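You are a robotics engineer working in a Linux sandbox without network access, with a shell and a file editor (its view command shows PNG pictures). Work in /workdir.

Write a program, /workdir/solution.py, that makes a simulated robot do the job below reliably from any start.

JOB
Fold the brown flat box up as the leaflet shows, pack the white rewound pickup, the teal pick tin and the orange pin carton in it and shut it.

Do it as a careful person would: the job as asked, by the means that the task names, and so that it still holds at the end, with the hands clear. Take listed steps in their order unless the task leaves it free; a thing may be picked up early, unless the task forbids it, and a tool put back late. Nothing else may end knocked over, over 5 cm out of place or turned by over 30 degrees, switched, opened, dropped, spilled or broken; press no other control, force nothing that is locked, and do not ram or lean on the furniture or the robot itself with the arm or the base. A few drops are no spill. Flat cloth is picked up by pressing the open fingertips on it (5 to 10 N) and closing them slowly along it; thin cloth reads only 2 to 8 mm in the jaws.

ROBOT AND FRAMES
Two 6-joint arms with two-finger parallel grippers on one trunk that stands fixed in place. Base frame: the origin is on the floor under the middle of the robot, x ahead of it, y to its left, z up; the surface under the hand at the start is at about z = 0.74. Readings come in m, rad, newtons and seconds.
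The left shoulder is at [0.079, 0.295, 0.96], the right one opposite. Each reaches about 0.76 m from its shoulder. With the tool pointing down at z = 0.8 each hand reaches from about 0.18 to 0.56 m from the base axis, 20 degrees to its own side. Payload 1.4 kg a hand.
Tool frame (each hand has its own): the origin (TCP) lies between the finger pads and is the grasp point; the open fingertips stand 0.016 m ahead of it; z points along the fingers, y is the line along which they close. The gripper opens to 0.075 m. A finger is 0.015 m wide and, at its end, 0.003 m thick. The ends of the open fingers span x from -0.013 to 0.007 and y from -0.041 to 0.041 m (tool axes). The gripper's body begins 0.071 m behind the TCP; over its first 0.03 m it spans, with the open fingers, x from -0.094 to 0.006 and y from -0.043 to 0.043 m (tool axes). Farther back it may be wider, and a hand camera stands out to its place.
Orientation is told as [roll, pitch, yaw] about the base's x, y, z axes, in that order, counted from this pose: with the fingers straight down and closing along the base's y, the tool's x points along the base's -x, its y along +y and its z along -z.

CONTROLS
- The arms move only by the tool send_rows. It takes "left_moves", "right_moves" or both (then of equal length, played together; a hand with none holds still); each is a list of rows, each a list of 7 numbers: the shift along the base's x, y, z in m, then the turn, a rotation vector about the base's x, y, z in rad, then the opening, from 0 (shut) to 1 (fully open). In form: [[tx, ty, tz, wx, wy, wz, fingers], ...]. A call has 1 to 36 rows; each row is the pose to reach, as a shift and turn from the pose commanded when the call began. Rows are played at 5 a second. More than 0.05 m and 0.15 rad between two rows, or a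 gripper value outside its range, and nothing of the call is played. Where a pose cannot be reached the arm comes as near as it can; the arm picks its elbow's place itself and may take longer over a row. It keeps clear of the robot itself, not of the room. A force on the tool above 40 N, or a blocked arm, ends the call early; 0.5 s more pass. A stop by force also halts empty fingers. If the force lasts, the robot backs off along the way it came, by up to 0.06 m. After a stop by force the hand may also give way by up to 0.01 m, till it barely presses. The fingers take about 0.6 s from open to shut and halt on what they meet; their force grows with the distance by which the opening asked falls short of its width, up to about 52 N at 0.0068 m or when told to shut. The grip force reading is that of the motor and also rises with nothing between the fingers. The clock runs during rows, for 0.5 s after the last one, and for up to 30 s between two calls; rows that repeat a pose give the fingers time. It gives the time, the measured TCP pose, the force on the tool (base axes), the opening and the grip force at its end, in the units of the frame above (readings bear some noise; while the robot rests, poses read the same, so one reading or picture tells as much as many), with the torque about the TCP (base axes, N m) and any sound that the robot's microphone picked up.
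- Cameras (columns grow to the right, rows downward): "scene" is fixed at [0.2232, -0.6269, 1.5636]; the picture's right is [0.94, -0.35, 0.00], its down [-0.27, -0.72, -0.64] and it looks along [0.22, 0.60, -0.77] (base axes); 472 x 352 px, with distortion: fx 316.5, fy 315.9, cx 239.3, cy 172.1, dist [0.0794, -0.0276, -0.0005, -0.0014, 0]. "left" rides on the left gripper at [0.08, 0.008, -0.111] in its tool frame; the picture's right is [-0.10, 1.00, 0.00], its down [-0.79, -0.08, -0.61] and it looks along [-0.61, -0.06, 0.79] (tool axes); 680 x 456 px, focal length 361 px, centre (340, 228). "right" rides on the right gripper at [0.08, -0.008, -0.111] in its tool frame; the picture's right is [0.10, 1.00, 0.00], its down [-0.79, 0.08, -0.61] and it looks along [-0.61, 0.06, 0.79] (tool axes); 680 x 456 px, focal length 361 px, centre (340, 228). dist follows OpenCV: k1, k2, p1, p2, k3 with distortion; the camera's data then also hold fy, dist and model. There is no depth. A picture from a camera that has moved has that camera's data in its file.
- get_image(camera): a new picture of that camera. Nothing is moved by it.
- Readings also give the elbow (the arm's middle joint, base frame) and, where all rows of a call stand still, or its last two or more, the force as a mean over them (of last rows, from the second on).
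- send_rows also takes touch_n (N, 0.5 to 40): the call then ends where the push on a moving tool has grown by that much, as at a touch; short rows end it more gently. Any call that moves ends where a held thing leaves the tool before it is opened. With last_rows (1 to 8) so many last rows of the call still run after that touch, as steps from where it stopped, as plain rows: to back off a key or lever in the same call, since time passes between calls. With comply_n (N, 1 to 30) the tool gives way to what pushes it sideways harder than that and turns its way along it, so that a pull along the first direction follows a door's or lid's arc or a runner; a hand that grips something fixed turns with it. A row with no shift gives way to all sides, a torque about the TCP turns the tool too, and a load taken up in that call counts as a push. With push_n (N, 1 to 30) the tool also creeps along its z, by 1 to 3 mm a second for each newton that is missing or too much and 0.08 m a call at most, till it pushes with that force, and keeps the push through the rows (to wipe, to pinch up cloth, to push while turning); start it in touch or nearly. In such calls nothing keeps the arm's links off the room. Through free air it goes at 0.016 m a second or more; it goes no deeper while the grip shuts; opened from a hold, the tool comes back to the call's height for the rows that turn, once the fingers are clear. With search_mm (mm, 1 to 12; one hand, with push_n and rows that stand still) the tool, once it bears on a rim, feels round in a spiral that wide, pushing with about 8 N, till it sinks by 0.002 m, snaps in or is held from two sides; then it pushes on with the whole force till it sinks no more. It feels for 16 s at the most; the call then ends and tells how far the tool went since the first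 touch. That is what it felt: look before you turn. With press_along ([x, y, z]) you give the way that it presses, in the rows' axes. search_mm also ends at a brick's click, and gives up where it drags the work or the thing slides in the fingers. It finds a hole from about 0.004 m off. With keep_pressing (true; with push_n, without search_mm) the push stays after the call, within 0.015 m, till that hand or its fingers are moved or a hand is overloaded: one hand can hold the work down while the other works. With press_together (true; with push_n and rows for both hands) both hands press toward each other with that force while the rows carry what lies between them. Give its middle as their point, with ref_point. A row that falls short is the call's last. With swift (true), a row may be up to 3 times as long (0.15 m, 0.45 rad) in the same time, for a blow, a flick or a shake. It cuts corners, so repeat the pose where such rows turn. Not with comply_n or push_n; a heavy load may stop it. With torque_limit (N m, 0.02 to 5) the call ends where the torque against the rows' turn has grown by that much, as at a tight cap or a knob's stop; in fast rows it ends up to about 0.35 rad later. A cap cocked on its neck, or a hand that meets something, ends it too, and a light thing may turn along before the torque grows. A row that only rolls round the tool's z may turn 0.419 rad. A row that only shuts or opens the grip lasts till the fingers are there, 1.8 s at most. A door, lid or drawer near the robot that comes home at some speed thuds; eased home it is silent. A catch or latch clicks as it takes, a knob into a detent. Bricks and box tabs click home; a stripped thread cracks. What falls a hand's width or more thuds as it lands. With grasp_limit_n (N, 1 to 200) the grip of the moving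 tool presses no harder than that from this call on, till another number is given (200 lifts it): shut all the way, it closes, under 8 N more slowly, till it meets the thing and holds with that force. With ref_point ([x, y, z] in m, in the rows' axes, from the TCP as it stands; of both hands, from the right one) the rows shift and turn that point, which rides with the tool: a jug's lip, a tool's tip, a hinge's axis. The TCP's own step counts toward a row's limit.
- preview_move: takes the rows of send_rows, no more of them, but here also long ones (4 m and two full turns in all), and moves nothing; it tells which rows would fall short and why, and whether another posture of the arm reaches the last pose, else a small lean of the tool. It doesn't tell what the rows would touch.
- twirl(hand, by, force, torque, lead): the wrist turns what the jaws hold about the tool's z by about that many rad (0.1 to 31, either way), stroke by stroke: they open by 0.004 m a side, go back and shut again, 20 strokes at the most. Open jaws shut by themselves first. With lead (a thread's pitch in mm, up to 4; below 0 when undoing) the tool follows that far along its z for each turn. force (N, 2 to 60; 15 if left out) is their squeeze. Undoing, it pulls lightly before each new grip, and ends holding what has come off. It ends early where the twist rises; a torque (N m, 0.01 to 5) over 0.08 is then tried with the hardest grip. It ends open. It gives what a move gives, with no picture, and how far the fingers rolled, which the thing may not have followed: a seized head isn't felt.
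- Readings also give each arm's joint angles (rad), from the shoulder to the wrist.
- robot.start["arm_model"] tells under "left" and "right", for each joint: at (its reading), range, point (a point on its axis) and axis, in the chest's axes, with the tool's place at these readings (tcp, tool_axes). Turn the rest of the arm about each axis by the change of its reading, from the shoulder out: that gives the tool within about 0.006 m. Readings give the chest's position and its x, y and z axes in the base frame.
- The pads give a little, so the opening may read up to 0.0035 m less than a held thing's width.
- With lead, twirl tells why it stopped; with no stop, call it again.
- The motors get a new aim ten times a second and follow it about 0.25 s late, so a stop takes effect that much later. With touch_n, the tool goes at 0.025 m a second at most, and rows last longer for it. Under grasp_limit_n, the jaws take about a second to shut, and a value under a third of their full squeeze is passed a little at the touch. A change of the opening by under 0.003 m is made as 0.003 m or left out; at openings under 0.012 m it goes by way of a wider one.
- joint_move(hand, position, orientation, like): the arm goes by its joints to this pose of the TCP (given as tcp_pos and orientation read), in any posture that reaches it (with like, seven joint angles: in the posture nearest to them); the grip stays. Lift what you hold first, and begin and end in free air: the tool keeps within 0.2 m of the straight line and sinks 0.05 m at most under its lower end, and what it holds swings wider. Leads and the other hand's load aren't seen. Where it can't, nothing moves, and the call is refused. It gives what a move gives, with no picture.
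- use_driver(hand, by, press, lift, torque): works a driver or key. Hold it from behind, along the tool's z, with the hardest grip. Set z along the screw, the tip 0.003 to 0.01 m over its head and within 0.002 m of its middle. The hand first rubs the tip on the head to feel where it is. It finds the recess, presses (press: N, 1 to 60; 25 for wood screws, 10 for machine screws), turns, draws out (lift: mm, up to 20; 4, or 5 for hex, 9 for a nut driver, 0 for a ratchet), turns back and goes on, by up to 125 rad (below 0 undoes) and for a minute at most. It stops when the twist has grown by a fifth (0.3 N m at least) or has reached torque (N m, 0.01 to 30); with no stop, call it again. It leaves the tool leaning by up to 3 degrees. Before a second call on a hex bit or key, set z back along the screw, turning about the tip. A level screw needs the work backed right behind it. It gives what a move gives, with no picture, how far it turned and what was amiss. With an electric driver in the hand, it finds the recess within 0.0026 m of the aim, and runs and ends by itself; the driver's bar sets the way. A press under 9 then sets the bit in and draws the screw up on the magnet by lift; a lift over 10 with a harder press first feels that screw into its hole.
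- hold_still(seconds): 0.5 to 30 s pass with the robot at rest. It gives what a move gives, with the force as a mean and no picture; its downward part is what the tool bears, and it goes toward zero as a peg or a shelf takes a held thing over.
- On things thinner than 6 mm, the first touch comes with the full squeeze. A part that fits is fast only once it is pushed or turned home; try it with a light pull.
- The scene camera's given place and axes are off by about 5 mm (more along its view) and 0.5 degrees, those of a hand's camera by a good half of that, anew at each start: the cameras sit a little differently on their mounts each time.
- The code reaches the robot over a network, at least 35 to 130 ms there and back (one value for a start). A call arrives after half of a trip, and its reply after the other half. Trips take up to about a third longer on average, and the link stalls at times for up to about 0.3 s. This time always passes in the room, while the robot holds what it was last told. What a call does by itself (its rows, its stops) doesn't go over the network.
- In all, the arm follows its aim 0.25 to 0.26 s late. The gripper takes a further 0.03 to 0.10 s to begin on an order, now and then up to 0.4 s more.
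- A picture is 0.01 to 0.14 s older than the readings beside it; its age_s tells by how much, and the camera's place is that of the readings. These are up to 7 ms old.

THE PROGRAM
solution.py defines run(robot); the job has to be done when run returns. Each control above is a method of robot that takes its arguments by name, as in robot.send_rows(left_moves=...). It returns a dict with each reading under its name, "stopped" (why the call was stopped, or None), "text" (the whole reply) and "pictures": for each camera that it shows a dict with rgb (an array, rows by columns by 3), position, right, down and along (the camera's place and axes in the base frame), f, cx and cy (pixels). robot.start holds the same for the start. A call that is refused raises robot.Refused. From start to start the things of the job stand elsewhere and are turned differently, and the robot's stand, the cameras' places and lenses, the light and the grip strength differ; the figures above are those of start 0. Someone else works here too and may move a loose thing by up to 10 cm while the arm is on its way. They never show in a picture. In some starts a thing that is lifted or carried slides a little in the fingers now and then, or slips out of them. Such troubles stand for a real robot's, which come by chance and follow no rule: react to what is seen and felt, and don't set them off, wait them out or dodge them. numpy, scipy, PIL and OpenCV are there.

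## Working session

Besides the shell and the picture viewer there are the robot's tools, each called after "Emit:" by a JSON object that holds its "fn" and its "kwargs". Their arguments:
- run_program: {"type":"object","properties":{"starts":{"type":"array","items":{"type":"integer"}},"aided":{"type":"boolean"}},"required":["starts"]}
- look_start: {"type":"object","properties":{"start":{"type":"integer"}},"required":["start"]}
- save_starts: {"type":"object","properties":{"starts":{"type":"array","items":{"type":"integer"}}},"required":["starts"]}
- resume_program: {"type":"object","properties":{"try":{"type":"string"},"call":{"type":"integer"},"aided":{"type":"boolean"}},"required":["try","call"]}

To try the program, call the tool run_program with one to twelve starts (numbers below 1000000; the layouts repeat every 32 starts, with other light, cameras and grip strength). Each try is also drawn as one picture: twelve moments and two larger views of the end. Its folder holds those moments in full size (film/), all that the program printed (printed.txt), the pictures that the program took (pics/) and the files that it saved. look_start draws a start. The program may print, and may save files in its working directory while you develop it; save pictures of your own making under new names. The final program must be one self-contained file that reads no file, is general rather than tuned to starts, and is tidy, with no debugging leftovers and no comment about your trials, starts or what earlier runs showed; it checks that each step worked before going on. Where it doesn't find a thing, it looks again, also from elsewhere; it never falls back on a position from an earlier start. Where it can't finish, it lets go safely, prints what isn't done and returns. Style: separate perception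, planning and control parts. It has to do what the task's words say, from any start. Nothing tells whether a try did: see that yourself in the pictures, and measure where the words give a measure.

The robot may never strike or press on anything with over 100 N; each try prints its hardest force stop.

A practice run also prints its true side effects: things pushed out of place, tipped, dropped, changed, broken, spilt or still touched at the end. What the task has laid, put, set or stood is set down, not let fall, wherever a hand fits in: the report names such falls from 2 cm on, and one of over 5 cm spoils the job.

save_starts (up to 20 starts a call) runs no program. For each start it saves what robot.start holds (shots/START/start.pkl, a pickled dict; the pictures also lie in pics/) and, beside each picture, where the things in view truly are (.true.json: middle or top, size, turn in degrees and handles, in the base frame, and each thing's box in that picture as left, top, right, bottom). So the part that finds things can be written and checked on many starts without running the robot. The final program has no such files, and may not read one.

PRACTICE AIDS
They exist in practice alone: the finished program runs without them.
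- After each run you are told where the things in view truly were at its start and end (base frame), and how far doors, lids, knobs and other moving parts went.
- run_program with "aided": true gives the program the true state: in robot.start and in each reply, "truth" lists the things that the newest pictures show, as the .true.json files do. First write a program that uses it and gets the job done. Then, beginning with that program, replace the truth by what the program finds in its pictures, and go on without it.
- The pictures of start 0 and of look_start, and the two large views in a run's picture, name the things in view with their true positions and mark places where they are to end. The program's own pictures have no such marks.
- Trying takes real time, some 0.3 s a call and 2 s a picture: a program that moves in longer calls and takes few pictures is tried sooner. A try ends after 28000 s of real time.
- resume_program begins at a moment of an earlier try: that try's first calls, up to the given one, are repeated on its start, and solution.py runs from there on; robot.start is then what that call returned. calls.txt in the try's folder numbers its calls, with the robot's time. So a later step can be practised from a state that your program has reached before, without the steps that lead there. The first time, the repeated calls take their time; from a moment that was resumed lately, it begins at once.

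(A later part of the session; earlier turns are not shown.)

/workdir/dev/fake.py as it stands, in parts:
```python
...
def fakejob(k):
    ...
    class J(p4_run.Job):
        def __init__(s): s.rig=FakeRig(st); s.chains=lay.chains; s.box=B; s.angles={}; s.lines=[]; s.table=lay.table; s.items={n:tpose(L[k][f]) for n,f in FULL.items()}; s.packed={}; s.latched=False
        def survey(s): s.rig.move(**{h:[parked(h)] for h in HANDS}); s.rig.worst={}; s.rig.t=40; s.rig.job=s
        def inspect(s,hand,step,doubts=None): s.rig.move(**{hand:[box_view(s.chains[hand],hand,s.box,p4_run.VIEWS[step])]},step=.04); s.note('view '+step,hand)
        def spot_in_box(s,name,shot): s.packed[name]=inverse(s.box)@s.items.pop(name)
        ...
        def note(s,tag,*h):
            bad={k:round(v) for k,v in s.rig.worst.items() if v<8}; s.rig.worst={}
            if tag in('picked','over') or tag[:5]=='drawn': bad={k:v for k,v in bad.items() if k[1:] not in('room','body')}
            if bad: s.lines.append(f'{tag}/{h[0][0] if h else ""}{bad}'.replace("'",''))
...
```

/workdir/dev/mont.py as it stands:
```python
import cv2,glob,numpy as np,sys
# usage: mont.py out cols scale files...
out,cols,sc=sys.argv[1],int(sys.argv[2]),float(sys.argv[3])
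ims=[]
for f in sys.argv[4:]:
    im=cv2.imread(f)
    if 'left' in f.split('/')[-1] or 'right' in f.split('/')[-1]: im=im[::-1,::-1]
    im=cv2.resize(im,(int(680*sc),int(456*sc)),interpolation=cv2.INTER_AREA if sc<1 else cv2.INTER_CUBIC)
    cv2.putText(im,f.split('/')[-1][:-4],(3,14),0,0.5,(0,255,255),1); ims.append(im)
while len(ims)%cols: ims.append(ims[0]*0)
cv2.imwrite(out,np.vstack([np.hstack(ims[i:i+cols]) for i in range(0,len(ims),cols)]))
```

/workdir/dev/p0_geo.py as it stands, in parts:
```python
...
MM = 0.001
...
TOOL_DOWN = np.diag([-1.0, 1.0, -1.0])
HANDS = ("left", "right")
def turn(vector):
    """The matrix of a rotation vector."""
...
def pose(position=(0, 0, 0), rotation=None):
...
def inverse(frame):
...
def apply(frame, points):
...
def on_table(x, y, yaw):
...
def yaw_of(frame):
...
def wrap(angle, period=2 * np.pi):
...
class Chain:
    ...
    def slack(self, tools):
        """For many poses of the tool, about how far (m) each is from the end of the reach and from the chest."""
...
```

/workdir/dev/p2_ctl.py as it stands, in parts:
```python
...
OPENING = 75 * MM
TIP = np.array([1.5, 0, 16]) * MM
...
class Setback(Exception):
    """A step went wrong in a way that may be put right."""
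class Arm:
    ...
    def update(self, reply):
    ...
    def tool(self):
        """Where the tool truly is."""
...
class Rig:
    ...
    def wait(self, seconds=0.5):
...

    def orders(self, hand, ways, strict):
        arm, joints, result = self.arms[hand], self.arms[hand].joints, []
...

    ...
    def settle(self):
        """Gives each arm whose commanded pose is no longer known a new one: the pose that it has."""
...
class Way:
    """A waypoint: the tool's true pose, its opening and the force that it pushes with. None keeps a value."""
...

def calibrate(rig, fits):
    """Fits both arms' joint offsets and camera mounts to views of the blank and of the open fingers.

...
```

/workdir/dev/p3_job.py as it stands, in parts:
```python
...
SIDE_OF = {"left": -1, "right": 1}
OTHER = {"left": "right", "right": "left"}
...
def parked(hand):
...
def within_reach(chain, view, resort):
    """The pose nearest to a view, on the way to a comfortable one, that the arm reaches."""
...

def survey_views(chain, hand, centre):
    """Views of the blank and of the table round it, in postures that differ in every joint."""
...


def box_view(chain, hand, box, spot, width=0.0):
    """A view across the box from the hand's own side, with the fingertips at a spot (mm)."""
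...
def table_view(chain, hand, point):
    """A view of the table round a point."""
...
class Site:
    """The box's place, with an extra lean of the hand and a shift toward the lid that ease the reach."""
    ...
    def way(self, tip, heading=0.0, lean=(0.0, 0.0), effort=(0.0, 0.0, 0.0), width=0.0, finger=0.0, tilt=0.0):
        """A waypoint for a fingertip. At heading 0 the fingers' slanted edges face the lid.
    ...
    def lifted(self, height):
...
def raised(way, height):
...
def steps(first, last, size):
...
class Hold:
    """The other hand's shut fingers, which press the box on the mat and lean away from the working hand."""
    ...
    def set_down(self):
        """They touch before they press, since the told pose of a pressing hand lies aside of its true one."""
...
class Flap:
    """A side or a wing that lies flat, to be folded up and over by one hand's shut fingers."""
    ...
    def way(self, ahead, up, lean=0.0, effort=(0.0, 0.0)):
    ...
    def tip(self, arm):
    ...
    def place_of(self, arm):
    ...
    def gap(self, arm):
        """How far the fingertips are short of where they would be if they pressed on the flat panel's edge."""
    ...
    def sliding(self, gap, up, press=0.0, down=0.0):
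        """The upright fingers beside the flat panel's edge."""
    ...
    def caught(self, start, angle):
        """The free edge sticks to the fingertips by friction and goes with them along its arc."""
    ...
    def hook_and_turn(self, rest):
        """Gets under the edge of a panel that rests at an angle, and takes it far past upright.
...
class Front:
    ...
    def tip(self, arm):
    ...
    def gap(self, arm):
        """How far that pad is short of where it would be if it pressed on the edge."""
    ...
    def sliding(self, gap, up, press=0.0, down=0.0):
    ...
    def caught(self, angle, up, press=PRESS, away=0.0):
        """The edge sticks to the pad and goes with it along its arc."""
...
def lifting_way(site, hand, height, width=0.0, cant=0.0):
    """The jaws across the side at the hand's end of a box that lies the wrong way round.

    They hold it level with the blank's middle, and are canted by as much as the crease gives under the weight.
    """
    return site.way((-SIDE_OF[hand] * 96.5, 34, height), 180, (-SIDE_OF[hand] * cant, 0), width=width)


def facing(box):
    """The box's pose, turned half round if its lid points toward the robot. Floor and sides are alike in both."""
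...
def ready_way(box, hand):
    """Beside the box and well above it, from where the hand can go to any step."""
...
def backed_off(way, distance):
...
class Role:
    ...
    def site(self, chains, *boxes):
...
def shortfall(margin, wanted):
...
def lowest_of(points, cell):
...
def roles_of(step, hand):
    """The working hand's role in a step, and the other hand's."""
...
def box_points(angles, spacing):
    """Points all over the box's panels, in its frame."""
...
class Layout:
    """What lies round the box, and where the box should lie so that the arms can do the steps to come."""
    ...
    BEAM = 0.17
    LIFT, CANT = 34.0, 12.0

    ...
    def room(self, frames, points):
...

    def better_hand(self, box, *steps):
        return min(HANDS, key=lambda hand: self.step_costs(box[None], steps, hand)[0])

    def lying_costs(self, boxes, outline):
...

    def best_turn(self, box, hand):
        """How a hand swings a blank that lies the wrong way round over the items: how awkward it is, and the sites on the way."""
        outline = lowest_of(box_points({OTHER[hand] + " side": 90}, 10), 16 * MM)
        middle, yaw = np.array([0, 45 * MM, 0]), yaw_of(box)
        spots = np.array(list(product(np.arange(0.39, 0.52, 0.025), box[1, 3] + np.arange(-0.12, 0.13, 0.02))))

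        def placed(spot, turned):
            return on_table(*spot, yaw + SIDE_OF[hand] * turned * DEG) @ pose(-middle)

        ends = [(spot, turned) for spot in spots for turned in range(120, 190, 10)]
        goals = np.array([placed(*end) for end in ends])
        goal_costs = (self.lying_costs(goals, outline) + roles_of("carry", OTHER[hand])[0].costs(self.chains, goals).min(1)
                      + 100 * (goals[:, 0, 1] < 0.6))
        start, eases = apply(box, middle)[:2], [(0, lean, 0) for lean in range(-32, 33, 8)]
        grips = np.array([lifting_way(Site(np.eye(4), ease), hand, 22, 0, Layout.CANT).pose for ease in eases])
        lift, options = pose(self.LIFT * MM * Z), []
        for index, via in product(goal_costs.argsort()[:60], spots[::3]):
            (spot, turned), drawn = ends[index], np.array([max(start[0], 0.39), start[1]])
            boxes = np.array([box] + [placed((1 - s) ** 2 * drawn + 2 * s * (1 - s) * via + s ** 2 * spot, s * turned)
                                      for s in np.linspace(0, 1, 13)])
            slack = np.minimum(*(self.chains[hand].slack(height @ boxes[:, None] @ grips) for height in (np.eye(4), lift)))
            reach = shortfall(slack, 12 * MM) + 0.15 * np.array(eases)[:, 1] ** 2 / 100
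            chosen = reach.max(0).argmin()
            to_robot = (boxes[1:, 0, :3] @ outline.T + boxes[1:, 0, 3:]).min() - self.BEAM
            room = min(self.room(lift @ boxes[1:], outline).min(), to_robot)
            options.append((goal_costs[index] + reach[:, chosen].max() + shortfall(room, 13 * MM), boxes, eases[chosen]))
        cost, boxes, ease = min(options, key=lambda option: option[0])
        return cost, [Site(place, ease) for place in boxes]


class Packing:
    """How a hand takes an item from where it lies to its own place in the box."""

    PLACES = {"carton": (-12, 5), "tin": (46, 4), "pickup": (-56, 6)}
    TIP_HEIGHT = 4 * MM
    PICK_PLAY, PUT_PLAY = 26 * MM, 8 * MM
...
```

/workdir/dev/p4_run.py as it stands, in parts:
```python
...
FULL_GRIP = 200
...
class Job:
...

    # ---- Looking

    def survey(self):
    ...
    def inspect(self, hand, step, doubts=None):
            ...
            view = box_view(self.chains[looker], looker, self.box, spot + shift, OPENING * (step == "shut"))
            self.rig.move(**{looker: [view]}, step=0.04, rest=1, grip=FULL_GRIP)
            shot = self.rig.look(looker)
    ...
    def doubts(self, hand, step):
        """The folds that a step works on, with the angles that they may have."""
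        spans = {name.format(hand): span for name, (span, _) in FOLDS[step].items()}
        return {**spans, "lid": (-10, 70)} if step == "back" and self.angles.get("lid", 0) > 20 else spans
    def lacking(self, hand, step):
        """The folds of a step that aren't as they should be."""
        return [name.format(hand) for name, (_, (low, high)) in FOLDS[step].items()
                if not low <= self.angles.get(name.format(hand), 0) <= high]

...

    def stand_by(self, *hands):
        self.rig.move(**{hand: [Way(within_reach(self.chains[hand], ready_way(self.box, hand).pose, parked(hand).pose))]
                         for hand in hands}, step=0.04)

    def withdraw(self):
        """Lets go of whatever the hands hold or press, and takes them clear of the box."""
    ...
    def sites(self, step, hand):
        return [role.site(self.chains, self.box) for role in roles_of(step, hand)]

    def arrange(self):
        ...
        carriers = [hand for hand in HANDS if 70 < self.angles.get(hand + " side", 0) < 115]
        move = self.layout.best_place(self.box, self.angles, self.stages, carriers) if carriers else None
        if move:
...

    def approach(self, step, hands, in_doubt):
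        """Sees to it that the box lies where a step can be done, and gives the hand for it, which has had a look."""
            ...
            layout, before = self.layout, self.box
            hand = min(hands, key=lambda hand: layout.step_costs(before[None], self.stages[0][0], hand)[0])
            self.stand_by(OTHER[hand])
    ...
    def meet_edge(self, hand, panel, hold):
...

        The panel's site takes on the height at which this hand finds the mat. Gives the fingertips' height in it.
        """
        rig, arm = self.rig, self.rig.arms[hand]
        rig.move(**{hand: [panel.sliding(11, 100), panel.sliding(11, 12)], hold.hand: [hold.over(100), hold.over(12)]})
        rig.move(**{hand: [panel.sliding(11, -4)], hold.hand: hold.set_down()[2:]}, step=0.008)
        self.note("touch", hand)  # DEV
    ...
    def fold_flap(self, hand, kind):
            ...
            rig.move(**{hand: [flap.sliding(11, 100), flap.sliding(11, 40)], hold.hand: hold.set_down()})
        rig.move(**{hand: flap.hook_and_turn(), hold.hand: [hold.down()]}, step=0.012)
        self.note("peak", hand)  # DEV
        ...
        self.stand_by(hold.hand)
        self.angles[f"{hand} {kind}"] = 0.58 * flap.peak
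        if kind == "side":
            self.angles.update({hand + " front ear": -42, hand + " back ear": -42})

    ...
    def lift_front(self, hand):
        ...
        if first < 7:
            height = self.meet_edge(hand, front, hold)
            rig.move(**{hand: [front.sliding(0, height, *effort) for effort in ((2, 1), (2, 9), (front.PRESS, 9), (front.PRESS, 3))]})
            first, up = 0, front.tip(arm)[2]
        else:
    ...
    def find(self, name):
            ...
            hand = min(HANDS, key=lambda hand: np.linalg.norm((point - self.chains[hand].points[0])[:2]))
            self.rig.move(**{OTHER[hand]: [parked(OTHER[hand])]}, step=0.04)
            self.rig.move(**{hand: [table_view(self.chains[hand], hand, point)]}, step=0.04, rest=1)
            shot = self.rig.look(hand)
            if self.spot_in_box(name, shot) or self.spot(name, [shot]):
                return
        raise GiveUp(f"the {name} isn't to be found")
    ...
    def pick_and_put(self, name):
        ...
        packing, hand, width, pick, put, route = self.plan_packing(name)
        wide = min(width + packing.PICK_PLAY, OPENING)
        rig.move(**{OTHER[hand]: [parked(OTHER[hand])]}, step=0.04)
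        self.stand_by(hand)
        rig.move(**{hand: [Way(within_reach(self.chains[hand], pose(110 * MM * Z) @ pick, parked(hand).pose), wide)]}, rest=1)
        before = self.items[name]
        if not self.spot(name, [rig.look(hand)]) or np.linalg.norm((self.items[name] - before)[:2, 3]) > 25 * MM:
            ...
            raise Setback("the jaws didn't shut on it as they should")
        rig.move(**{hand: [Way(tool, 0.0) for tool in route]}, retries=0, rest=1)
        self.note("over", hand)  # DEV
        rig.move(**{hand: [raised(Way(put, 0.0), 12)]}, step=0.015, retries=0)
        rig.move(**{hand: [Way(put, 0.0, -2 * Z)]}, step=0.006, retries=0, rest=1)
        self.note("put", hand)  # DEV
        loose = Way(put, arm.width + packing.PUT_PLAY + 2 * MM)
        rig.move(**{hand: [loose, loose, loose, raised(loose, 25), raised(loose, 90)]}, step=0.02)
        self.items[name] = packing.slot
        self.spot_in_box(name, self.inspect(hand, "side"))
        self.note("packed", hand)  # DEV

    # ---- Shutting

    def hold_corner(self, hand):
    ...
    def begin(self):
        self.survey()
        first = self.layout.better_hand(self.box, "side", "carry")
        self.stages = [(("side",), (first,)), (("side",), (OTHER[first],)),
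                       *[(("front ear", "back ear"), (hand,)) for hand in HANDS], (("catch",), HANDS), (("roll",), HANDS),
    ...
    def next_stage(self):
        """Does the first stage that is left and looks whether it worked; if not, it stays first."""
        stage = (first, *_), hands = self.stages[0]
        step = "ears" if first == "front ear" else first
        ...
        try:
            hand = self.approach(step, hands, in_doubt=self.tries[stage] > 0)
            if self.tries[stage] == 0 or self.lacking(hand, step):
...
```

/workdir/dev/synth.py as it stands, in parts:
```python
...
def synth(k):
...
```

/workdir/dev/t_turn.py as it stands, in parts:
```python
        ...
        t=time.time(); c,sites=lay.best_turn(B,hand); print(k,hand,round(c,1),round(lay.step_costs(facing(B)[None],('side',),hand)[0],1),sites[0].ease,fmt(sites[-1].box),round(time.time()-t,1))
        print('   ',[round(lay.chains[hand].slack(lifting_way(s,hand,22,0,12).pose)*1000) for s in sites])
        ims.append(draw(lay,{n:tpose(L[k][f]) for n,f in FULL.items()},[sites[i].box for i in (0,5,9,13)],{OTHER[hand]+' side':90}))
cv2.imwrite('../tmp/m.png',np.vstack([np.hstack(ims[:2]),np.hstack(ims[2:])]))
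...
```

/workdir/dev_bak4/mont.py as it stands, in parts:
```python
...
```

View /workdir/tmp/m.png

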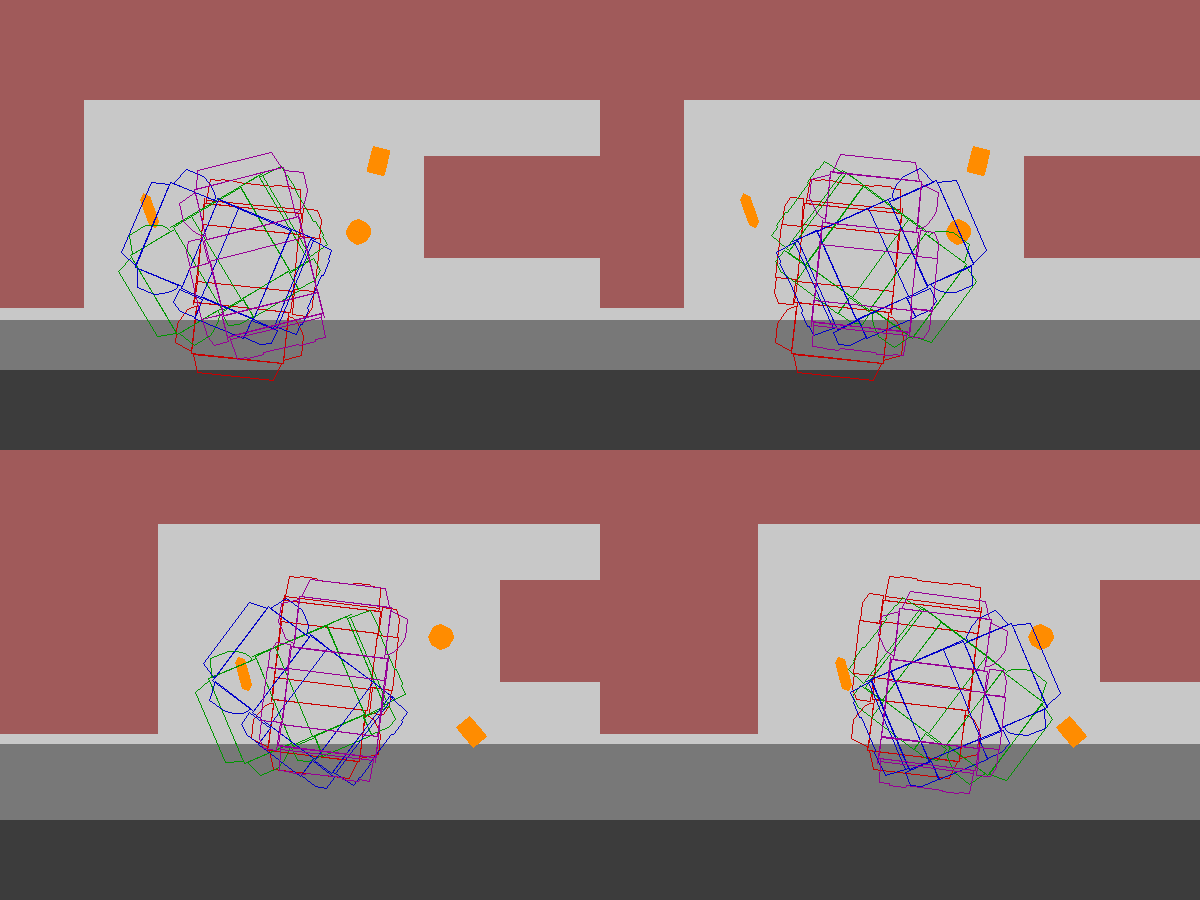

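```bash
cd /workdir; python3 - <<'E'
p='dev/p3_job.py'; s=open(p).read()
def rep(a,b):
    global s
    assert s.count(a)==1,(s.count(a),a); s=s.replace(a,b)
a=s.index('    def best_turn(self'); b=s.index('class Packing:')
s=s[:a]+'''    def best_turn(self, box, hand):
        """How a hand swings a blank that lies the wrong way round over the items, ten degrees at a time.

        Gives how awkward that is, and the sites on the way.
        """
        outline = lowest_of(box_points({OTHER[hand] + " side": 90}, 10), 16 * MM)
        middle, lift = np.array([0, 45 * MM, 0]), pose(self.LIFT * MM * Z)
        start = apply(box, middle)[:2]
        spots = start + np.array(list(product(np.arange(-0.14, 0.17, 0.014), np.arange(-0.14, 0.15, 0.02))))
        strides = (np.linalg.norm(spots[:, None] - spots, axis=-1) / 0.035) ** 2
        eases = np.array(list(product([0], range(-24, 25, 8), (-25, 0, 25))))
        grips = np.array([lifting_way(Site(np.eye(4), ease), hand, 22, 0, self.CANT).pose for ease in eases])
        totals = (shortfall(self.chains[hand].slack(box @ grips), 12 * MM) + 0.002 * eases[:, 1] ** 2
                  + (np.linalg.norm(spots - start, axis=1)[:, None] / 0.02) ** 2)
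        trail, ends = [], []
        for turned in range(0, 200, 10):
            boxes = np.array([on_table(*spot, yaw_of(box) + SIDE_OF[hand] * turned * DEG) for spot in spots]) @ pose(-middle)
            to_robot = (boxes[:, 0, :3] @ outline.T).min(1) + boxes[:, 0, 3] - self.BEAM
            coming = totals[None] + strides[..., None]
            trail.append((boxes, coming.argmin(1)))
            totals = (coming.min(1) + 0.4 * shortfall(self.chains[hand].slack(lift @ boxes[:, None] @ grips), 10 * MM)
                      + shortfall(np.minimum(self.room(lift @ boxes, outline), to_robot), 12 * MM)[:, None])
            if boxes[0, 0, 1] > 0.5:
                lying = self.lying_costs(boxes, outline) + roles_of("carry", OTHER[hand])[0].costs(self.chains, boxes).min(1)
                costs = totals + 2 * lying[:, None] - 4 * boxes[0, 0, 1]
                ends.append((costs.min(), len(trail), *np.unravel_index(costs.argmin(), costs.shape)))
        cost, count, spot, ease = min(ends)
        sites = []
        for boxes, came_from in trail[count - 1::-1]:
            sites.insert(0, Site(boxes[spot], eases[ease]))
            spot = came_from[spot, ease]
        return cost, [Site(box, eases[ease])] + sites


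'''+s[b:]
rep('''    """The jaws across the side at the hand's end of a box that lies the wrong way round.

    They hold it level with the blank's middle, and are canted by as much as the crease gives under the weight.
    """
    return site.way((-SIDE_OF[hand] * 96.5, 34, height)''','''    """The same for a box that lies the wrong way round, canted by as much as the crease gives under its weight."""
    return site.way((-SIDE_OF[hand] * 96.5, 8, height)''')
rep("34.0, 12.0","34.0, 10.0")
open(p,'w').write(s)
E
cd dev; sed -i 's/for i in (0,5,9,13)/for i in (0,5,10,-1)/; s/22,0,12).pose)/22,0,10).pose)/' t_turn.py; OMP_NUM_THREADS=1 python3 t_turn.py
```

```text
1 left -1.2 0.0 [ 0.  0. 25.] (354,70,-66) 2.2
    [100, 120, 105, 83, 63, 58, 43, 31, 22, 16, 13, 13, 17, 13, 24, 27, 14]
1 right 201.6 0.0 [ 0. 24. 25.] (370,6,-146) 2.0
    [17, 58, 77, 114, 136, 133, 115, 110, 86, 75, 53, 34, 17, 3, -43]
14 left 62.4 0.3 [ 0.  0. 25.] (386,43,-77) 2.0
    [21, 34, 29, 25, 23, 23, 27, 22, 23, 15, 11, 9, 1, 9, 9, 23, 13, -10]
14 right 1.9 0.2 [  0.   0. -25.] (401,-53,-107) 1.5
    [43, 60, 49, 41, 37, 23, 22, 25, 17, 13, 13, 16, 22, 21, 24, 17, 14, 12, 6]
left left 0.0 [0 0 0]
left right 3.0225 [-10  22  25]
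right right 81.5907546089286 [ 0 24  0]
right left 0.0 [0 0 0]
```

```bash
cd /workdir; python3 - <<'E'
p='dev/p4_run.py'; s=open(p).read()
def rep(a,b):
    global s
    assert s.count(a)==1,(s.count(a),a); s=s.replace(a,b)
rep('''    # ---- Looking
''','''    def own(self, hand):
        """The box's end that lies at a hand's side; and the other way round."""
        return hand if self.box[0, 1] > 0 else OTHER[hand]

    # ---- Looking
''')
rep('''spans = {name.format(hand): span for''','''spans = {name.format(self.own(hand)): span for''')
rep('''        return [name.format(hand) for name, (_, (low, high)) in FOLDS[step].items()
                if not low <= self.angles.get(name.format(hand), 0) <= high]''','''        wanted = {name.format(self.own(hand)): span for name, (_, span) in FOLDS[step].items()}
        return [name for name, (low, high) in wanted.items() if not low <= self.angles.get(name, 0) <= high]''')
rep('''return [role.site(self.chains, self.box) for role''','''return [role.site(self.chains, facing(self.box)) for role''')
rep('''        move = self.layout.best_place(self.box''','''        if carriers and self.box[0, 1] < 0.45:
            self.turn_round(OTHER[carriers[0]])
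        move = self.layout.best_place(self.box''')
rep('''    def approach(self, step, hands, in_doubt):''','''    def turn_round(self, hand):
        """Lifts a blank that lies the wrong way round by its standing side, and sets it down with the lid away."""
        rig, side = self.rig, SIDE_OF[hand]
        rig.move(**{OTHER[hand]: [parked(OTHER[hand])]}, step=0.04)
        self.inspect(hand, "side")
        self.ck("turn")  # DEV
        first, *sites = self.layout.best_turn(self.box, hand)[1]
        rig.move(**{hand: [lifting_way(first, hand, height, 40) for height in (110, 70, 22)]})
        rig.move(**{hand: [lifting_way(first, hand, 22)]}, rest=3, grip=40)
        self.note("gripped", hand)  # DEV
        held = inverse(lifting_way(first, hand, 22).pose) @ self.box
        try:
            rig.move(**{hand: [lifting_way(site, hand, 27) for site in (first, sites[0])]}, step=0.012, retries=0)
            rig.move(**{hand: [lifting_way(sites[0], hand, 22 + Layout.LIFT, 0, Layout.CANT)]}, step=0.012, swing=0.06, retries=0, rest=2)  # DEV
            self.note("lifted", hand)  # DEV
            rig.move(**{hand: [lifting_way(site, hand, 22 + Layout.LIFT, 0, Layout.CANT) for site in sites]},
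                     step=0.012, swing=0.06, retries=0)
            self.note("turned", hand)  # DEV
            rig.move(**{hand: [lifting_way(sites[-1], hand, 22)]}, step=0.008, retries=0, rest=1)
        finally:
            place = rig.arms[hand].tool @ held
            self.box = on_table(*place[:2, 3], yaw_of(place))
        self.note("down", hand)  # DEV
        rig.move(**{hand: [lifting_way(sites[-1], hand, height, 36) for height in (22, 22, 110)]}, grip=FULL_GRIP)
        self.stand_by(hand)

    def approach(self, step, ends, in_doubt):''')
rep('''            hand = min(hands, key=lambda hand: layout.step_costs(before[None], self.stages[0][0], hand)[0])''',
    '''            hand = min(map(self.own, ends), key=lambda hand: layout.step_costs(facing(before)[None], self.stages[0][0], hand)[0])''')
rep('''    def stand_by(self, *hands):
        self.rig.move(**{hand: [Way(within_reach(self.chains[hand], ready_way(self.box, hand).pose, parked(hand).pose))]
                         for hand in hands}, step=0.04)
''','''    def stand_by(self, *hands):
        goals = {hand: within_reach(self.chains[hand], ready_way(self.box, hand).pose, parked(hand).pose) for hand in hands}
        self.rig.move(**{hand: unwinding(self.chains[hand], self.rig.arms[hand].aim, goal) for hand, goal in goals.items()},
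                      step=0.04)
''')
a=s.index('        rig.move(**{hand: [panel.sliding(11, -4)], hold.hand'); b=s.index('        rig.move(**{hand: flap.hook_and_turn()')
s=s[:a]+'''        rig.move(**{hand: [panel.sliding(11, -2, 0, down) for down in (0, 9, 9, 3)], hold.hand: hold.set_down()[2:]}, step=0.008)
        self.note("touch", hand)  # DEV
        height, press = panel.tip(arm)[2], panel.PRESS
        if height > 7:
            raise Setback("the fingertips came down on something")
        if apply(panel.site.box, panel.tip(arm) * MM)[0] > self.table.edge + 4 * MM:
            panel.site, height = panel.site.lifted(height), 0.0
        counter = hold.down(-0.5 * press * panel.inward[:2])
        rig.move(**{hand: [panel.sliding(11, height, 0, 0.15 * press), panel.sliding(5, height, 3, 0.23 * press),
                           panel.sliding(0, height, press, 0.38 * press)], hold.hand: [hold.down()] * 2 + [counter]}, step=0.005)
        self.note("push", hand)  # DEV
        for down in (0.15 * press, -1, -4):
            if panel.gap(arm) > 3:
                rig.move(**{hand: [panel.sliding(0, height, press, down)]})
                self.note("eased", hand)  # DEV
        if abs(panel.gap(arm)) > 7:
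            raise Setback("the fingertips didn't meet the edge")
        rig.move(**{hand: [panel.sliding(0, height, *effort) for effort in ((2, 1), (2, 9), (press, 9), (press, 3))]})
        self.note("bite", hand)  # DEV

    def catch_flap(self, hand, flap):
        """Lifts a flat panel by the friction on its edge. Gives the angle at which it will rest."""
        rig, arm = self.rig, self.rig.arms[hand]
        start, aim = flap.place_of(arm), 0.0
        for _ in range(3):
            short = flap.CATCH - flap.turned(start, arm)
            if short > 2:
                rig.move(**{hand: [flap.caught(start, angle) for angle in steps(aim, aim + short + 3, 6)]}, rest=3)
                aim += short + 3
                self.note(f"caught {aim:.0f} {flap.turned(start, arm):.0f}", hand)  # DEV
        if not 30 < flap.turned(start, arm) < 80:
            raise Setback("the fingertips lost the edge")
        return 0.47 * flap.turned(start, arm)

    def fold_flap(self, hand, kind):
        """Creases a flat side or wing far past upright, so that it springs back to upright."""
        site, held = self.sites(kind, hand)
        rig, flap, hold, end = self.rig, Flap(site, hand, kind), Hold(held, OTHER[hand], kind), self.own(hand)
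        rest = self.angles.get(f"{end} {kind}", 0)
        if rest < 12:
            self.meet_edge(hand, flap, hold)
            rest = self.catch_flap(hand, flap)
        else:
            rig.move(**{hand: [flap.sliding(11, 100), flap.sliding(11, 40)], hold.hand: hold.set_down()})
'''+s[b:]
rep('flap.hook_and_turn(), hold','flap.hook_and_turn(rest), hold')
rep('''        The panel's site takes on the height at which this hand finds the mat. Gives the fingertips' height in it.
''','''        The panel's site takes on the height at which this hand finds the mat. Friction may leave the fingertips
        high on the edge, so they ease off and press down once more before they bite.
''')
rep('''self.angles[f"{hand} {kind}"] = 0.58''','''self.angles[f"{end} {kind}"] = 0.58''')
rep('''self.angles.update({hand + " front ear": -42, hand + " back ear": -42})''','''self.angles.update({end + " front ear": -42, end + " back ear": -42})''')
rep('''            height = self.meet_edge(hand, front, hold)
            rig.move(**{hand: [front.sliding(0, height, *effort) for effort in ((2, 1), (2, 9), (front.PRESS, 9), (front.PRESS, 3))]})
''','''            self.meet_edge(hand, front, hold)
''')
rep('''        wide = min(width + packing.PICK_PLAY, OPENING)
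        rig.move(**{OTHER[hand]: [parked(OTHER[hand])]}, step=0.04)
        self.stand_by(hand)
        rig.move(**{hand: [Way(within_reach(self.chains[hand], pose(110 * MM * Z) @ pick, parked(hand).pose), wide)]}, rest=1)
''','''        rig.move(**{OTHER[hand]: [parked(OTHER[hand])]}, step=0.04)
        self.stand_by(hand)
        rig.move(**{hand: [Way(within_reach(self.chains[hand], raised(backed_off(Way(pick), 95), 15).pose, parked(hand).pose),
                               OPENING)]}, rest=1)
''')
rep('''        rig.move(**{hand: [Way(tool, 0.0) for tool in route]}, retries=0, rest=1)
        self.note("over", hand)  # DEV
        rig.move(**{hand: [raised(Way(put, 0.0), 12)]}, step=0.015, retries=0)
        rig.move(**{hand: [Way(put, 0.0, -2 * Z)]}, step=0.006, retries=0, rest=1)
''','''        try:
            rig.move(**{hand: [Way(tool, 0.0) for tool in route]}, retries=0, rest=1)
            self.note("over", hand)  # DEV
            rig.move(**{hand: [raised(Way(put, 0.0), 12)]}, step=0.015, retries=0)
        except Setback:
            self.put_back(hand, name, pick, route)
            raise
        rig.move(**{hand: [Way(put, 0.0, -2 * Z)]}, step=0.006, retries=0, rest=1)
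''')
rep('''    # ---- Shutting
''','''    def put_back(self, hand, name, pick, route):
        """Sets an item that is still in the jaws down where it was. One that has slipped out is looked for below them."""
        rig, arm = self.rig, self.rig.arms[hand]
        rig.wait(1)
        if arm.width < 10 * MM:
            self.items[name] = on_table(*apply(arm.tool, TIP)[:2], 0.0)
            return
        rig.settle()
        passed = min(range(len(route)), key=lambda index: np.linalg.norm((route[index] - arm.tool)[:2, 3]))
        rig.move(**{hand: [Way(tool, 0.0) for tool in (*route[passed::-1], pick)]}, step=0.015, retries=0, strict=False)

    # ---- Shutting
''')
rep('''        first = self.layout.better_hand(self.box, "side", "carry")
''','''        first = self.own(self.layout.first_hand(self.box))
''')
rep('''stage = (first, *_), hands = self.stages[0]''','''stage = (first, *_), ends = self.stages[0]''')
rep('''self.approach(step, hands, in_doubt''','''self.approach(step, ends, in_doubt''')
open(p,'w').write(s)

p='dev/p3_job.py'; s=open(p).read()
rep('''    def better_hand(self, box, *steps):
        return min(HANDS, key=lambda hand: self.step_costs(box[None], steps, hand)[0])
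''','''    def first_hand(self, box):
        """The hand that can best fold a side where the blank lies, and then move the blank by it."""
        if box[0, 1] > 0:
            return min(HANDS, key=lambda hand: self.step_costs(box[None], ("side", "carry"), hand)[0])
        return min(HANDS, key=lambda hand: self.step_costs(facing(box)[None], ("side",), hand)[0] + self.best_turn(box, hand)[0])
''')
rep('''def survey_views(''','''def unwinding(chain, start, goal):
    """The way to a pose, on which the wrist doesn't turn through the end of its range."""
    def roll(tool):
        outward = tool[:2, 3] - chain.points[0, :2]
        return wrap(yaw_of(tool) + np.pi - np.arctan2(outward[1], outward[0]))

    change = roll(goal) - roll(start)
    if abs(change) < 2.3:
        return [Way(goal)]
    halfway = pose((start[:3, 3] + goal[:3, 3]) / 2 + 0.03 * Z, turn((yaw_of(start) + np.pi + change / 2) * Z) @ TOOL_DOWN)
    return [Way(halfway), Way(goal)]


def survey_views(''')
open(p,'w').write(s)
E
sed -n 1,75p dev/p0_geo.py
```

```text
"""Folds a flat mailer box, packs three small things in it and shuts it."""
import re
from collections import Counter
from functools import lru_cache
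from itertools import product

import cv2
import numpy as np
from scipy.ndimage import distance_transform_edt, map_coordinates
from scipy.optimize import least_squares
from scipy.spatial import cKDTree
from scipy.spatial.transform import Rotation

# ============================================================================
# Geometry: poses, the box, the hand and the arm
# ============================================================================

MM = 0.001
DEG = np.pi / 180
TABLE_Z = 0.74
CARD = 3 * MM
X, Y, Z = np.eye(3)
TOOL_DOWN = np.diag([-1.0, 1.0, -1.0])
HANDS = ("left", "right")


def turn(vector):
    """The matrix of a rotation vector."""
    return cv2.Rodrigues(np.asarray(vector, float).reshape(3, 1))[0]


def turn_vector(matrix):
    return Rotation.from_matrix(matrix).as_rotvec()


def pose(position=(0, 0, 0), rotation=None):
    result = np.eye(4)
    result[:3, 3] = position
    if rotation is not None:
        result[:3, :3] = rotation
    return result


def inverse(frame):
    return pose(-frame[:3, :3].T @ frame[:3, 3], frame[:3, :3].T)


def apply(frame, points):
    return np.asarray(points, float) @ frame[:3, :3].T + frame[:3, 3]


def about(point, vector):
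    """The motion that turns by a rotation vector about a point."""
    rotation = turn(vector)
    return pose(np.asarray(point) - rotation @ point, rotation)


def blend(first, second, share):
    swing = turn_vector(second[:3, :3] @ first[:3, :3].T)
    return pose(first[:3, 3] + share * (second[:3, 3] - first[:3, 3]), turn(share * swing) @ first[:3, :3])


def on_table(x, y, yaw):
    return pose((x, y, TABLE_Z), turn(yaw * Z))


def yaw_of(frame):
    return np.arctan2(frame[1, 0], frame[0, 0])


def wrap(angle, period=2 * np.pi):
    return (angle + period / 2) % period - period / 2


def unit(vector):
```

```bash
cd /workdir; python3 - <<'E'
def rep(a,b):
    global s
    assert s.count(a)==1,(s.count(a),a); s=s.replace(a,b)
p='dev/p3_job.py'; s=open(p).read()
rep('''    """The way to a pose, on which''','''    """The way to a waypoint, on which''')
rep('''    change = roll(goal) - roll(start)
    if abs(change) < 2.3:
        return [Way(goal)]
    halfway = pose((start[:3, 3] + goal[:3, 3]) / 2 + 0.03 * Z, turn((yaw_of(start) + np.pi + change / 2) * Z) @ TOOL_DOWN)
    return [Way(halfway), Way(goal)]''','''    change = roll(goal.pose) - roll(start)
    halfway = pose((start + goal.pose)[:3, 3] / 2 + 0.02 * Z, turn((yaw_of(start) + np.pi + change / 2) * Z) @ TOOL_DOWN)
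    return [Way(halfway, goal.width), goal] if abs(change) > 2.4 else [goal]''')
open(p,'w').write(s)
p='dev/p4_run.py'; s=open(p).read()
rep('''        goals = {hand: within_reach(self.chains[hand], ready_way(self.box, hand).pose, parked(hand).pose) for hand in hands}
        self.rig.move(**{hand: unwinding(self.chains[hand], self.rig.arms[hand].aim, goal) for hand, goal in goals.items()},
                      step=0.04)
''','''        self.rig.fly({hand: Way(within_reach(self.chains[hand], ready_way(self.box, hand).pose, parked(hand).pose))
                      for hand in hands})

    def park(self, *hands):
        self.rig.fly({hand: parked(hand) for hand in hands})
''')
rep('''            self.rig.move(**{looker: [view]}, step=0.04, rest=1, grip=FULL_GRIP)''','''            self.rig.fly({looker: view}, rest=1, grip=FULL_GRIP)''')
rep('''        rig.move(**{OTHER[hand]: [parked(OTHER[hand])]}, step=0.04)
        self.inspect(hand, "side")''','''        self.park(OTHER[hand])
        self.inspect(hand, "side")''')
rep('''            self.rig.move(**{OTHER[hand]: [parked(OTHER[hand])]}, step=0.04)
            self.rig.move(**{hand: [table_view(self.chains[hand], hand, point)]}, step=0.04, rest=1)''','''            self.park(OTHER[hand])
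            self.rig.fly({hand: table_view(self.chains[hand], hand, point)}, rest=1)''')
rep('''        rig.move(**{OTHER[hand]: [parked(OTHER[hand])]}, step=0.04)
        self.stand_by(hand)
        rig.move(**{hand: [Way(within_reach(self.chains[hand], raised(backed_off(Way(pick), 95), 15).pose, parked(hand).pose),
                               OPENING)]}, rest=1)
''','''        self.park(OTHER[hand])
        self.stand_by(hand)
        view = raised(backed_off(Way(pick), 95), 15).pose
        rig.fly({hand: Way(within_reach(self.chains[hand], view, parked(hand).pose), OPENING)}, rest=1)
''')
open(p,'w').write(s)
p='dev/p3_job.py'; s=open(p).read()
a=s.index('def unwinding('); b=s.index('def survey_views(')
fn=s[a:b]; s=s[:a]+s[b:]
open(p,'w').write(s)
p='dev/p2_ctl.py'; s=open(p).read()
rep('def calibrate(rig, fits):',fn+'def calibrate(rig, fits):')
rep('''    def orders(self, hand, ways, strict):''','''    def fly(self, goals, **options):
        """Takes each hand to one waypoint through free air."""
        paths = {hand: unwinding(self.arms[hand].chain, self.arms[hand].aim, goal) for hand, goal in goals.items()}
        self.move(**paths, step=0.04, **options)

    def orders(self, hand, ways, strict):''')
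open(p,'w').write(s)
p='dev/fake.py'; s=open(p).read()
rep("s.packed={}; s.latched=False","s.packed={}; s.latched=False; s.tries=Counter(); s.stages=[]")
rep("s.rig.move(**{hand:[box_view(s.chains[hand],hand,s.box,p4_run.VIEWS[step])]},step=.04)","s.rig.fly({hand:box_view(s.chains[hand],hand,s.box,p4_run.VIEWS[step])})")
rep("if tag in('picked','over') or","if tag in('picked','over','lifted','turned','down') or")
open(p,'w').write(s)
E
cd dev; export OMP_NUM_THREADS=1; (timeout 560 python3 fake.py 1 8 0 2 3 4 5 6 7 9 10 11 12 13 15 16 > ../tmp/f1.txt 2>&1 &  timeout 560 python3 fake.py 14 17 18 19 20 21 22 23 24 25 26 27 28 29 30 31 > ../tmp/f2.txt 2>&1; wait); cut -c1-420 ../tmp/f1.txt ../tmp/f2.txt
```

```text
1 611 >r(380,37,-80) touch/l{rbody: 8} back/l{rbody: 7} back/r{lbody: 7} touch/r{rbody: 8} push/r{rbody: 6} bite/r{rbody: 6} up/r{rbody: 6} rolled/l{rbody: 7, hands: 3} r130/l{hands: 1} peak/l{lbody: 0} flap/l{lbody: 1} upright/l{lbody: 4}
8 179 >l(300,138,-93) touch/r{lbody: 8} >l(307,44,-100) GIVEUP setback ears: the left hand is out of reach at [0.2 0.2 0.8] at (('front ear', 'back ear'), ('left',))
0 584 >l(400,70,-83) touch/r{lbody: 8} back/l{rbody: 7} back/r{lbody: 7} rolled/l{rbody: 7, hands: 3} r130/l{hands: 1} push/r{rbody: 6} bite/r{rbody: 6} caught 41 41/r{rbody: 6} peak/l{lbody: 0} flap/l{lbody: 1} upright/l{lbody: 4}
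2 582 >l(407,56,-83) touch/r{lbody: 8} back/l{rbody: 7} back/r{lbody: 7} rolled/l{rbody: 7, hands: 3} r130/l{hands: 1} push/r{rbody: 6} bite/r{rbody: 6} caught 41 41/r{rbody: 6} peak/l{lbody: 0} flap/l{lbody: 1} upright/l{lbody: 4}
3 587 >l(380,-7,-100) touch/r{lbody: 8} back/l{rbody: 7} back/r{lbody: 7} touch/l{lbody: 8} push/l{lbody: 6} bite/l{lbody: 6} up/l{lbody: 6} rolled/l{rbody: 7, hands: 3} r130/l{hands: 1} peak/r{rbody: 0} flap/r{rbody: 1} upright/l{lbody: 4}
4 587 >l(380,91,-86) touch/r{lbody: 8} back/l{rbody: 7} back/r{lbody: 7} touch/r{rbody: 8} push/r{rbody: 6} bite/r{rbody: 6} up/r{rbody: 6} rolled/l{rbody: 7, hands: 3} r130/l{hands: 1} push/r{rbody: 6} bite/r{rbody: 6} caught 41 41/r{rbody: 6} peak/l{lbody: 0} flap/l{lbody: 1} upright/l{lbody: 4}
5 582 >l(380,-26,-94) touch/r{lbody: 8} back/l{rbody: 7} back/r{lbody: 7} touch/l{lbody: 8} push/l{lbody: 6} bite/l{lbody: 6} up/l{lbody: 6} rolled/l{rbody: 7, hands: 3} r130/l{hands: 1} peak/r{rbody: 0} flap/r{rbody: 1} upright/l{lbody: 4}
6 567 touch/r{lbody: 8} back/l{rbody: 7} front first/r{lsl: 7} front second/r{rsl: 6} back/r{lbody: 7} touch/l{lbody: 8} push/l{lbody: 6} bite/l{lbody: 6} up/l{lbody: 6} rolled/l{rbody: 7, hands: 3} r130/l{hands: 1} peak/r{rbody: 0} flap/r{rbody: 1} upright/l{lbody: 4}
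7 592 >l(380,110,-83) touch/r{lbody: 8} back/l{rbody: 7} back/r{lbody: 7} touch/r{rbody: 8} push/r{rbody: 6} bite/r{rbody: 6} up/r{rbody: 6} rolled/l{rbody: 7, hands: 3} r130/l{hands: 1} push/r{rbody: 6} bite/r{rbody: 6} caught 41 41/r{rbody: 6} peak/l{lbody: 0} flap/l{lbody: 1} upright/l{lbody: 4}
9 578 >r(393,56,-90) touch/l{rbody: 8} back/l{rbody: 7} back/r{lbody: 7} touch/l{lbody: 8} push/l{lbody: 6} bite/l{lbody: 6} up/l{lbody: 6} rolled/l{rbody: 7, hands: 3} r130/l{hands: 1} peak/l{lbody: 0} flap/l{lbody: 1} upright/l{lbody: 4}
10 583 >l(407,58,-83) touch/r{lbody: 8} back/l{rbody: 7} back/r{lbody: 7} rolled/l{rbody: 7, hands: 3} r130/l{hands: 1} push/r{rbody: 6} bite/r{rbody: 6} caught 41 41/r{rbody: 6} peak/l{lbody: 0} flap/l{lbody: 1} upright/l{lbody: 4}
11 590 touch/l{rsl: 7} >l(394,68,-80) touch/r{lbody: 8} front first/l{rsl: 8} back/l{rbody: 7} back/r{lbody: 7} rolled/l{rbody: 7, hands: 3} r130/l{hands: 1} push/r{rbody: 6} bite/r{rbody: 6} caught 41 41/r{rbody: 6} peak/l{lbody: 0} flap/l{lbody: 1} upright/l{lbody: 4}
14 612 touch/r{lbody: 8} >l(393,-46,-94) back/l{rbody: 7} back/r{lbody: 7} touch/l{lbody: 8} push/l{lbody: 6} bite/l{lbody: 6} up/l{lbody: 6} rolled/l{rbody: 7, hands: 3} r130/l{hands: 1} peak/r{rbody: 0} flap/r{rbody: 1} upright/l{lbody: 4}
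17 584 >l(387,-1,-83) touch/r{lbody: 8} back/l{rbody: 7} back/r{lbody: 7} touch/r{rbody: 8} push/r{rbody: 6} bite/r{rbody: 6} up/r{rbody: 6} rolled/l{rbody: 7, hands: 3} r130/l{hands: 1} peak/l{lbody: 0} flap/l{lbody: 1} upright/l{lbody: 4}
18 577 >r(407,29,-87) touch/l{rbody: 8} back/l{rbody: 7} back/r{lbody: 7} rolled/l{rbody: 7, hands: 3} r130/l{hands: 1} peak/l{lbody: 0} flap/l{lbody: 1} upright/l{lbody: 4}
19 582 touch/r{lbody: 8} >l(400,35,-87) back/l{rbody: 7} back/r{lbody: 7} touch/l{lbody: 8} push/l{lbody: 6} bite/l{lbody: 6} up/l{lbody: 6} rolled/l{rbody: 7, hands: 3} r130/l{hands: 1} peak/l{lbody: 0} flap/l{lbody: 1} upright/l{lbody: 4}
20 640 >r(340,98,-73) touch/l{rbody: 8} >l(347,98,-86) front second/l{lsl: 1} back/l{rbody: 7} back/r{lbody: 7} >l(360,98,-50) rolled/r{lbody: 7, hands: 3} r130/r{hands: 1} touch/l{rbody: 1} push/l{rbody: 1} peak/l{rbody: 1} view wing/l{rbody: 1} >l(347,104,-90) peak/l{lbody: 0} flap/l{lbody: 1} upright/l{lbody: 4}
21 584 >l(407,25,-87) touch/r{lbody: 8} back/l{rbody: 7} back/r{lbody: 7} rolled/l{rbody: 7, hands: 3} r130/l{hands: 1} peak/l{lbody: 0} flap/l{lbody: 1} upright/l{lbody: 4}
22 577 touch/r{lsl: 4} view side/r{lsl: 7} >r(414,-43,-97) touch/l{rbody: 8} back/l{rbody: 7} back/r{lbody: 7} rolled/l{rbody: 7, hands: 3} r130/l{hands: 1} push/l{lbody: 6} bite/l{lbody: 6} caught 41 41/l{lbody: 6} touch/r{lsl: 8} peak/r{rbody: 0} flap/r{rbody: 1} upright/l{lbody: 4}
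23 563 touch/r{lbody: 8} back/l{rbody: 7} back/r{lbody: 7} touch/l{lbody: 8} push/l{lbody: 6} bite/l{lbody: 6} up/l{lbody: 6} rolled/l{rbody: 7, hands: 3} r130/l{hands: 1} peak/r{rbody: 0} flap/r{rbody: 1} put/l{lbody: 4} view side/l{lbody: 2} upright/l{lbody: 4}
24 600 >l(347,115,-94) touch/r{lbody: 8} >l(353,55,-90) back/l{rbody: 7} back/r{lbody: 7} touch/l{lbody: 8} push/l{lbody: 6} bite/l{lbody: 6} up/l{lbody: 6} rolled/l{rbody: 7, hands: 3} r130/l{hands: 1} peak/l{lbody: 0} flap/l{lbody: 1} upright/l{lbody: 4}
25 585 touch/l{rsl: 7} >l(400,25,-83) touch/r{lbody: 8} back/l{rbody: 7} back/r{lbody: 7} rolled/l{rbody: 7, hands: 3} r130/l{hands: 1} push/r{rbody: 6} bite/r{rbody: 6} caught 41 41/r{rbody: 6} peak/l{lbody: 0} flap/l{lbody: 1} upright/l{lbody: 4}
26 586 >l(394,74,-86) touch/r{lbody: 8} back/l{rbody: 7} back/r{lbody: 7} touch/l{lbody: 8} push/l{lbody: 6} bite/l{lbody: 6} up/l{lbody: 6} rolled/l{rbody: 7, hands: 3} r130/l{hands: 1} push/r{rbody: 6} bite/r{rbody: 6} caught 41 41/r{rbody: 6} peak/l{lbody: 0} flap/l{lbody: 1} upright/l{lbody: 4}
```

```bash
cd /workdir/dev; cat > t_8.py <<'E'
from plot import *
import p4_run
d=pickle.load(open('../runs/078_start40/ck_s0.pkl','rb')); st=d['extra']['state']; lay=Layout(st['chains'],st['table'],st['items']); B=d['extra']['B']
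lay2,B2=synth(8); lay3,B3=synth(20)
cv2.imwrite('../tmp/m.png',np.hstack([draw(lay,st['items'],[B]),draw(lay2,st['items'],[B2]),draw(lay3,{n:tpose(L[20][f]) for n,f in FULL.items()},[B3])]))
ang={'left side':92,'right side':92}
for name,l in (('real8',lay),('syn20',lay3)):
  outline=lowest_of(box_points(ang,10),16*MM)
  places=np.array(list(product(np.arange(.27,.42,.01),np.arange(-.06,.2,.02),np.arange(-150,-29,10)*DEG))); boxes=np.array([on_table(*p) for p in places])
  ly=l.lying_costs(boxes,outline); ok=ly<12; boxes=boxes[ok]; ly=ly[ok]; print(name,ok.sum())
  for steps,hands in [(("front ear","back ear"),("left",)),(("front ear","back ear"),("right",)),(("catch",),HANDS),(("roll",),HANDS),(("wing",),("left",)),(("wing",),("right",)),(("back",),HANDS),(("shut",),HANDS)]:
    c=np.min([l.step_costs(boxes,steps,h) for h in hands],0)+ly; i=c.argmin(); print('  ',steps,hands,round(c[i],1),round(ly[i],1),fmt(boxes[i]))
E
OMP_NUM_THREADS=1 python3 t_8.py; python3 mont.py ../tmp/m2.png 3 0.6 ../runs/078_start40/pics/*left.png  >/dev/null; ls ../runs/078_start40/pics/*.png | head -20 | tr '\n' ' '
```

```text
real8 259
   ('front ear', 'back ear') ('left',) 115.7 5.1 (300,60,-100)
   ('front ear', 'back ear') ('right',) 37.5 8.3 (300,100,-60)
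   ('catch',) ('left', 'right') 3.7 1.6 (330,140,-140)
   ('roll',) ('left', 'right') 0.9 0.1 (310,80,-50)
   ('wing',) ('left',) 0.0 0.0 (270,40,-100)
   ('wing',) ('right',) 0.0 0.0 (270,40,-100)
   ('back',) ('left', 'right') 66.6 5.1 (300,100,-110)
   ('shut',) ('left', 'right') 1.7 1.6 (300,140,-90)
syn20 638
   ('front ear', 'back ear') ('left',) 16.4 5.1 (350,60,-80)
   ('front ear', 'back ear') ('right',) 1.9 0.1 (350,100,-90)
   ('catch',) ('left', 'right') 0.0 0.0 (350,40,-50)
   ('roll',) ('left', 'right') 0.0 0.0 (330,40,-60)
   ('wing',) ('left',) 0.0 0.0 (270,20,-60)
   ('wing',) ('right',) 0.0 0.0 (270,0,-50)
   ('back',) ('left', 'right') 0.0 0.0 (340,140,-100)
   ('shut',) ('left', 'right') 0.0 0.0 (310,80,-80)
../runs/078_start40/pics/000_left.png ../runs/078_start40/pics/000_right.png ../runs/078_start40/pics/000_scene.png ../runs/078_start40/pics/003_left.png ../runs/078_start40/pics/006_left.png ../runs/078_start40/pics/008_left.png ../runs/078_start40/pics/011_left.png ../runs/078_start40/pics/013_left.png ../runs/078_start40/pics/016_left.png ../runs/078_start40/pics/020_right.png ../runs/078_start40/pics/022_right.png ../runs/078_start40/pics/025_right.png ../runs/078_start40/pics/027_right.png ../runs/078_start40/pics/030_right.png ../runs/078_start40/pics/032_right.png ../runs/078_start40/pics/038_left.png ../runs/078_start40/pics/054_left.png ../runs/078_start40/pics/069_left.png 
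```

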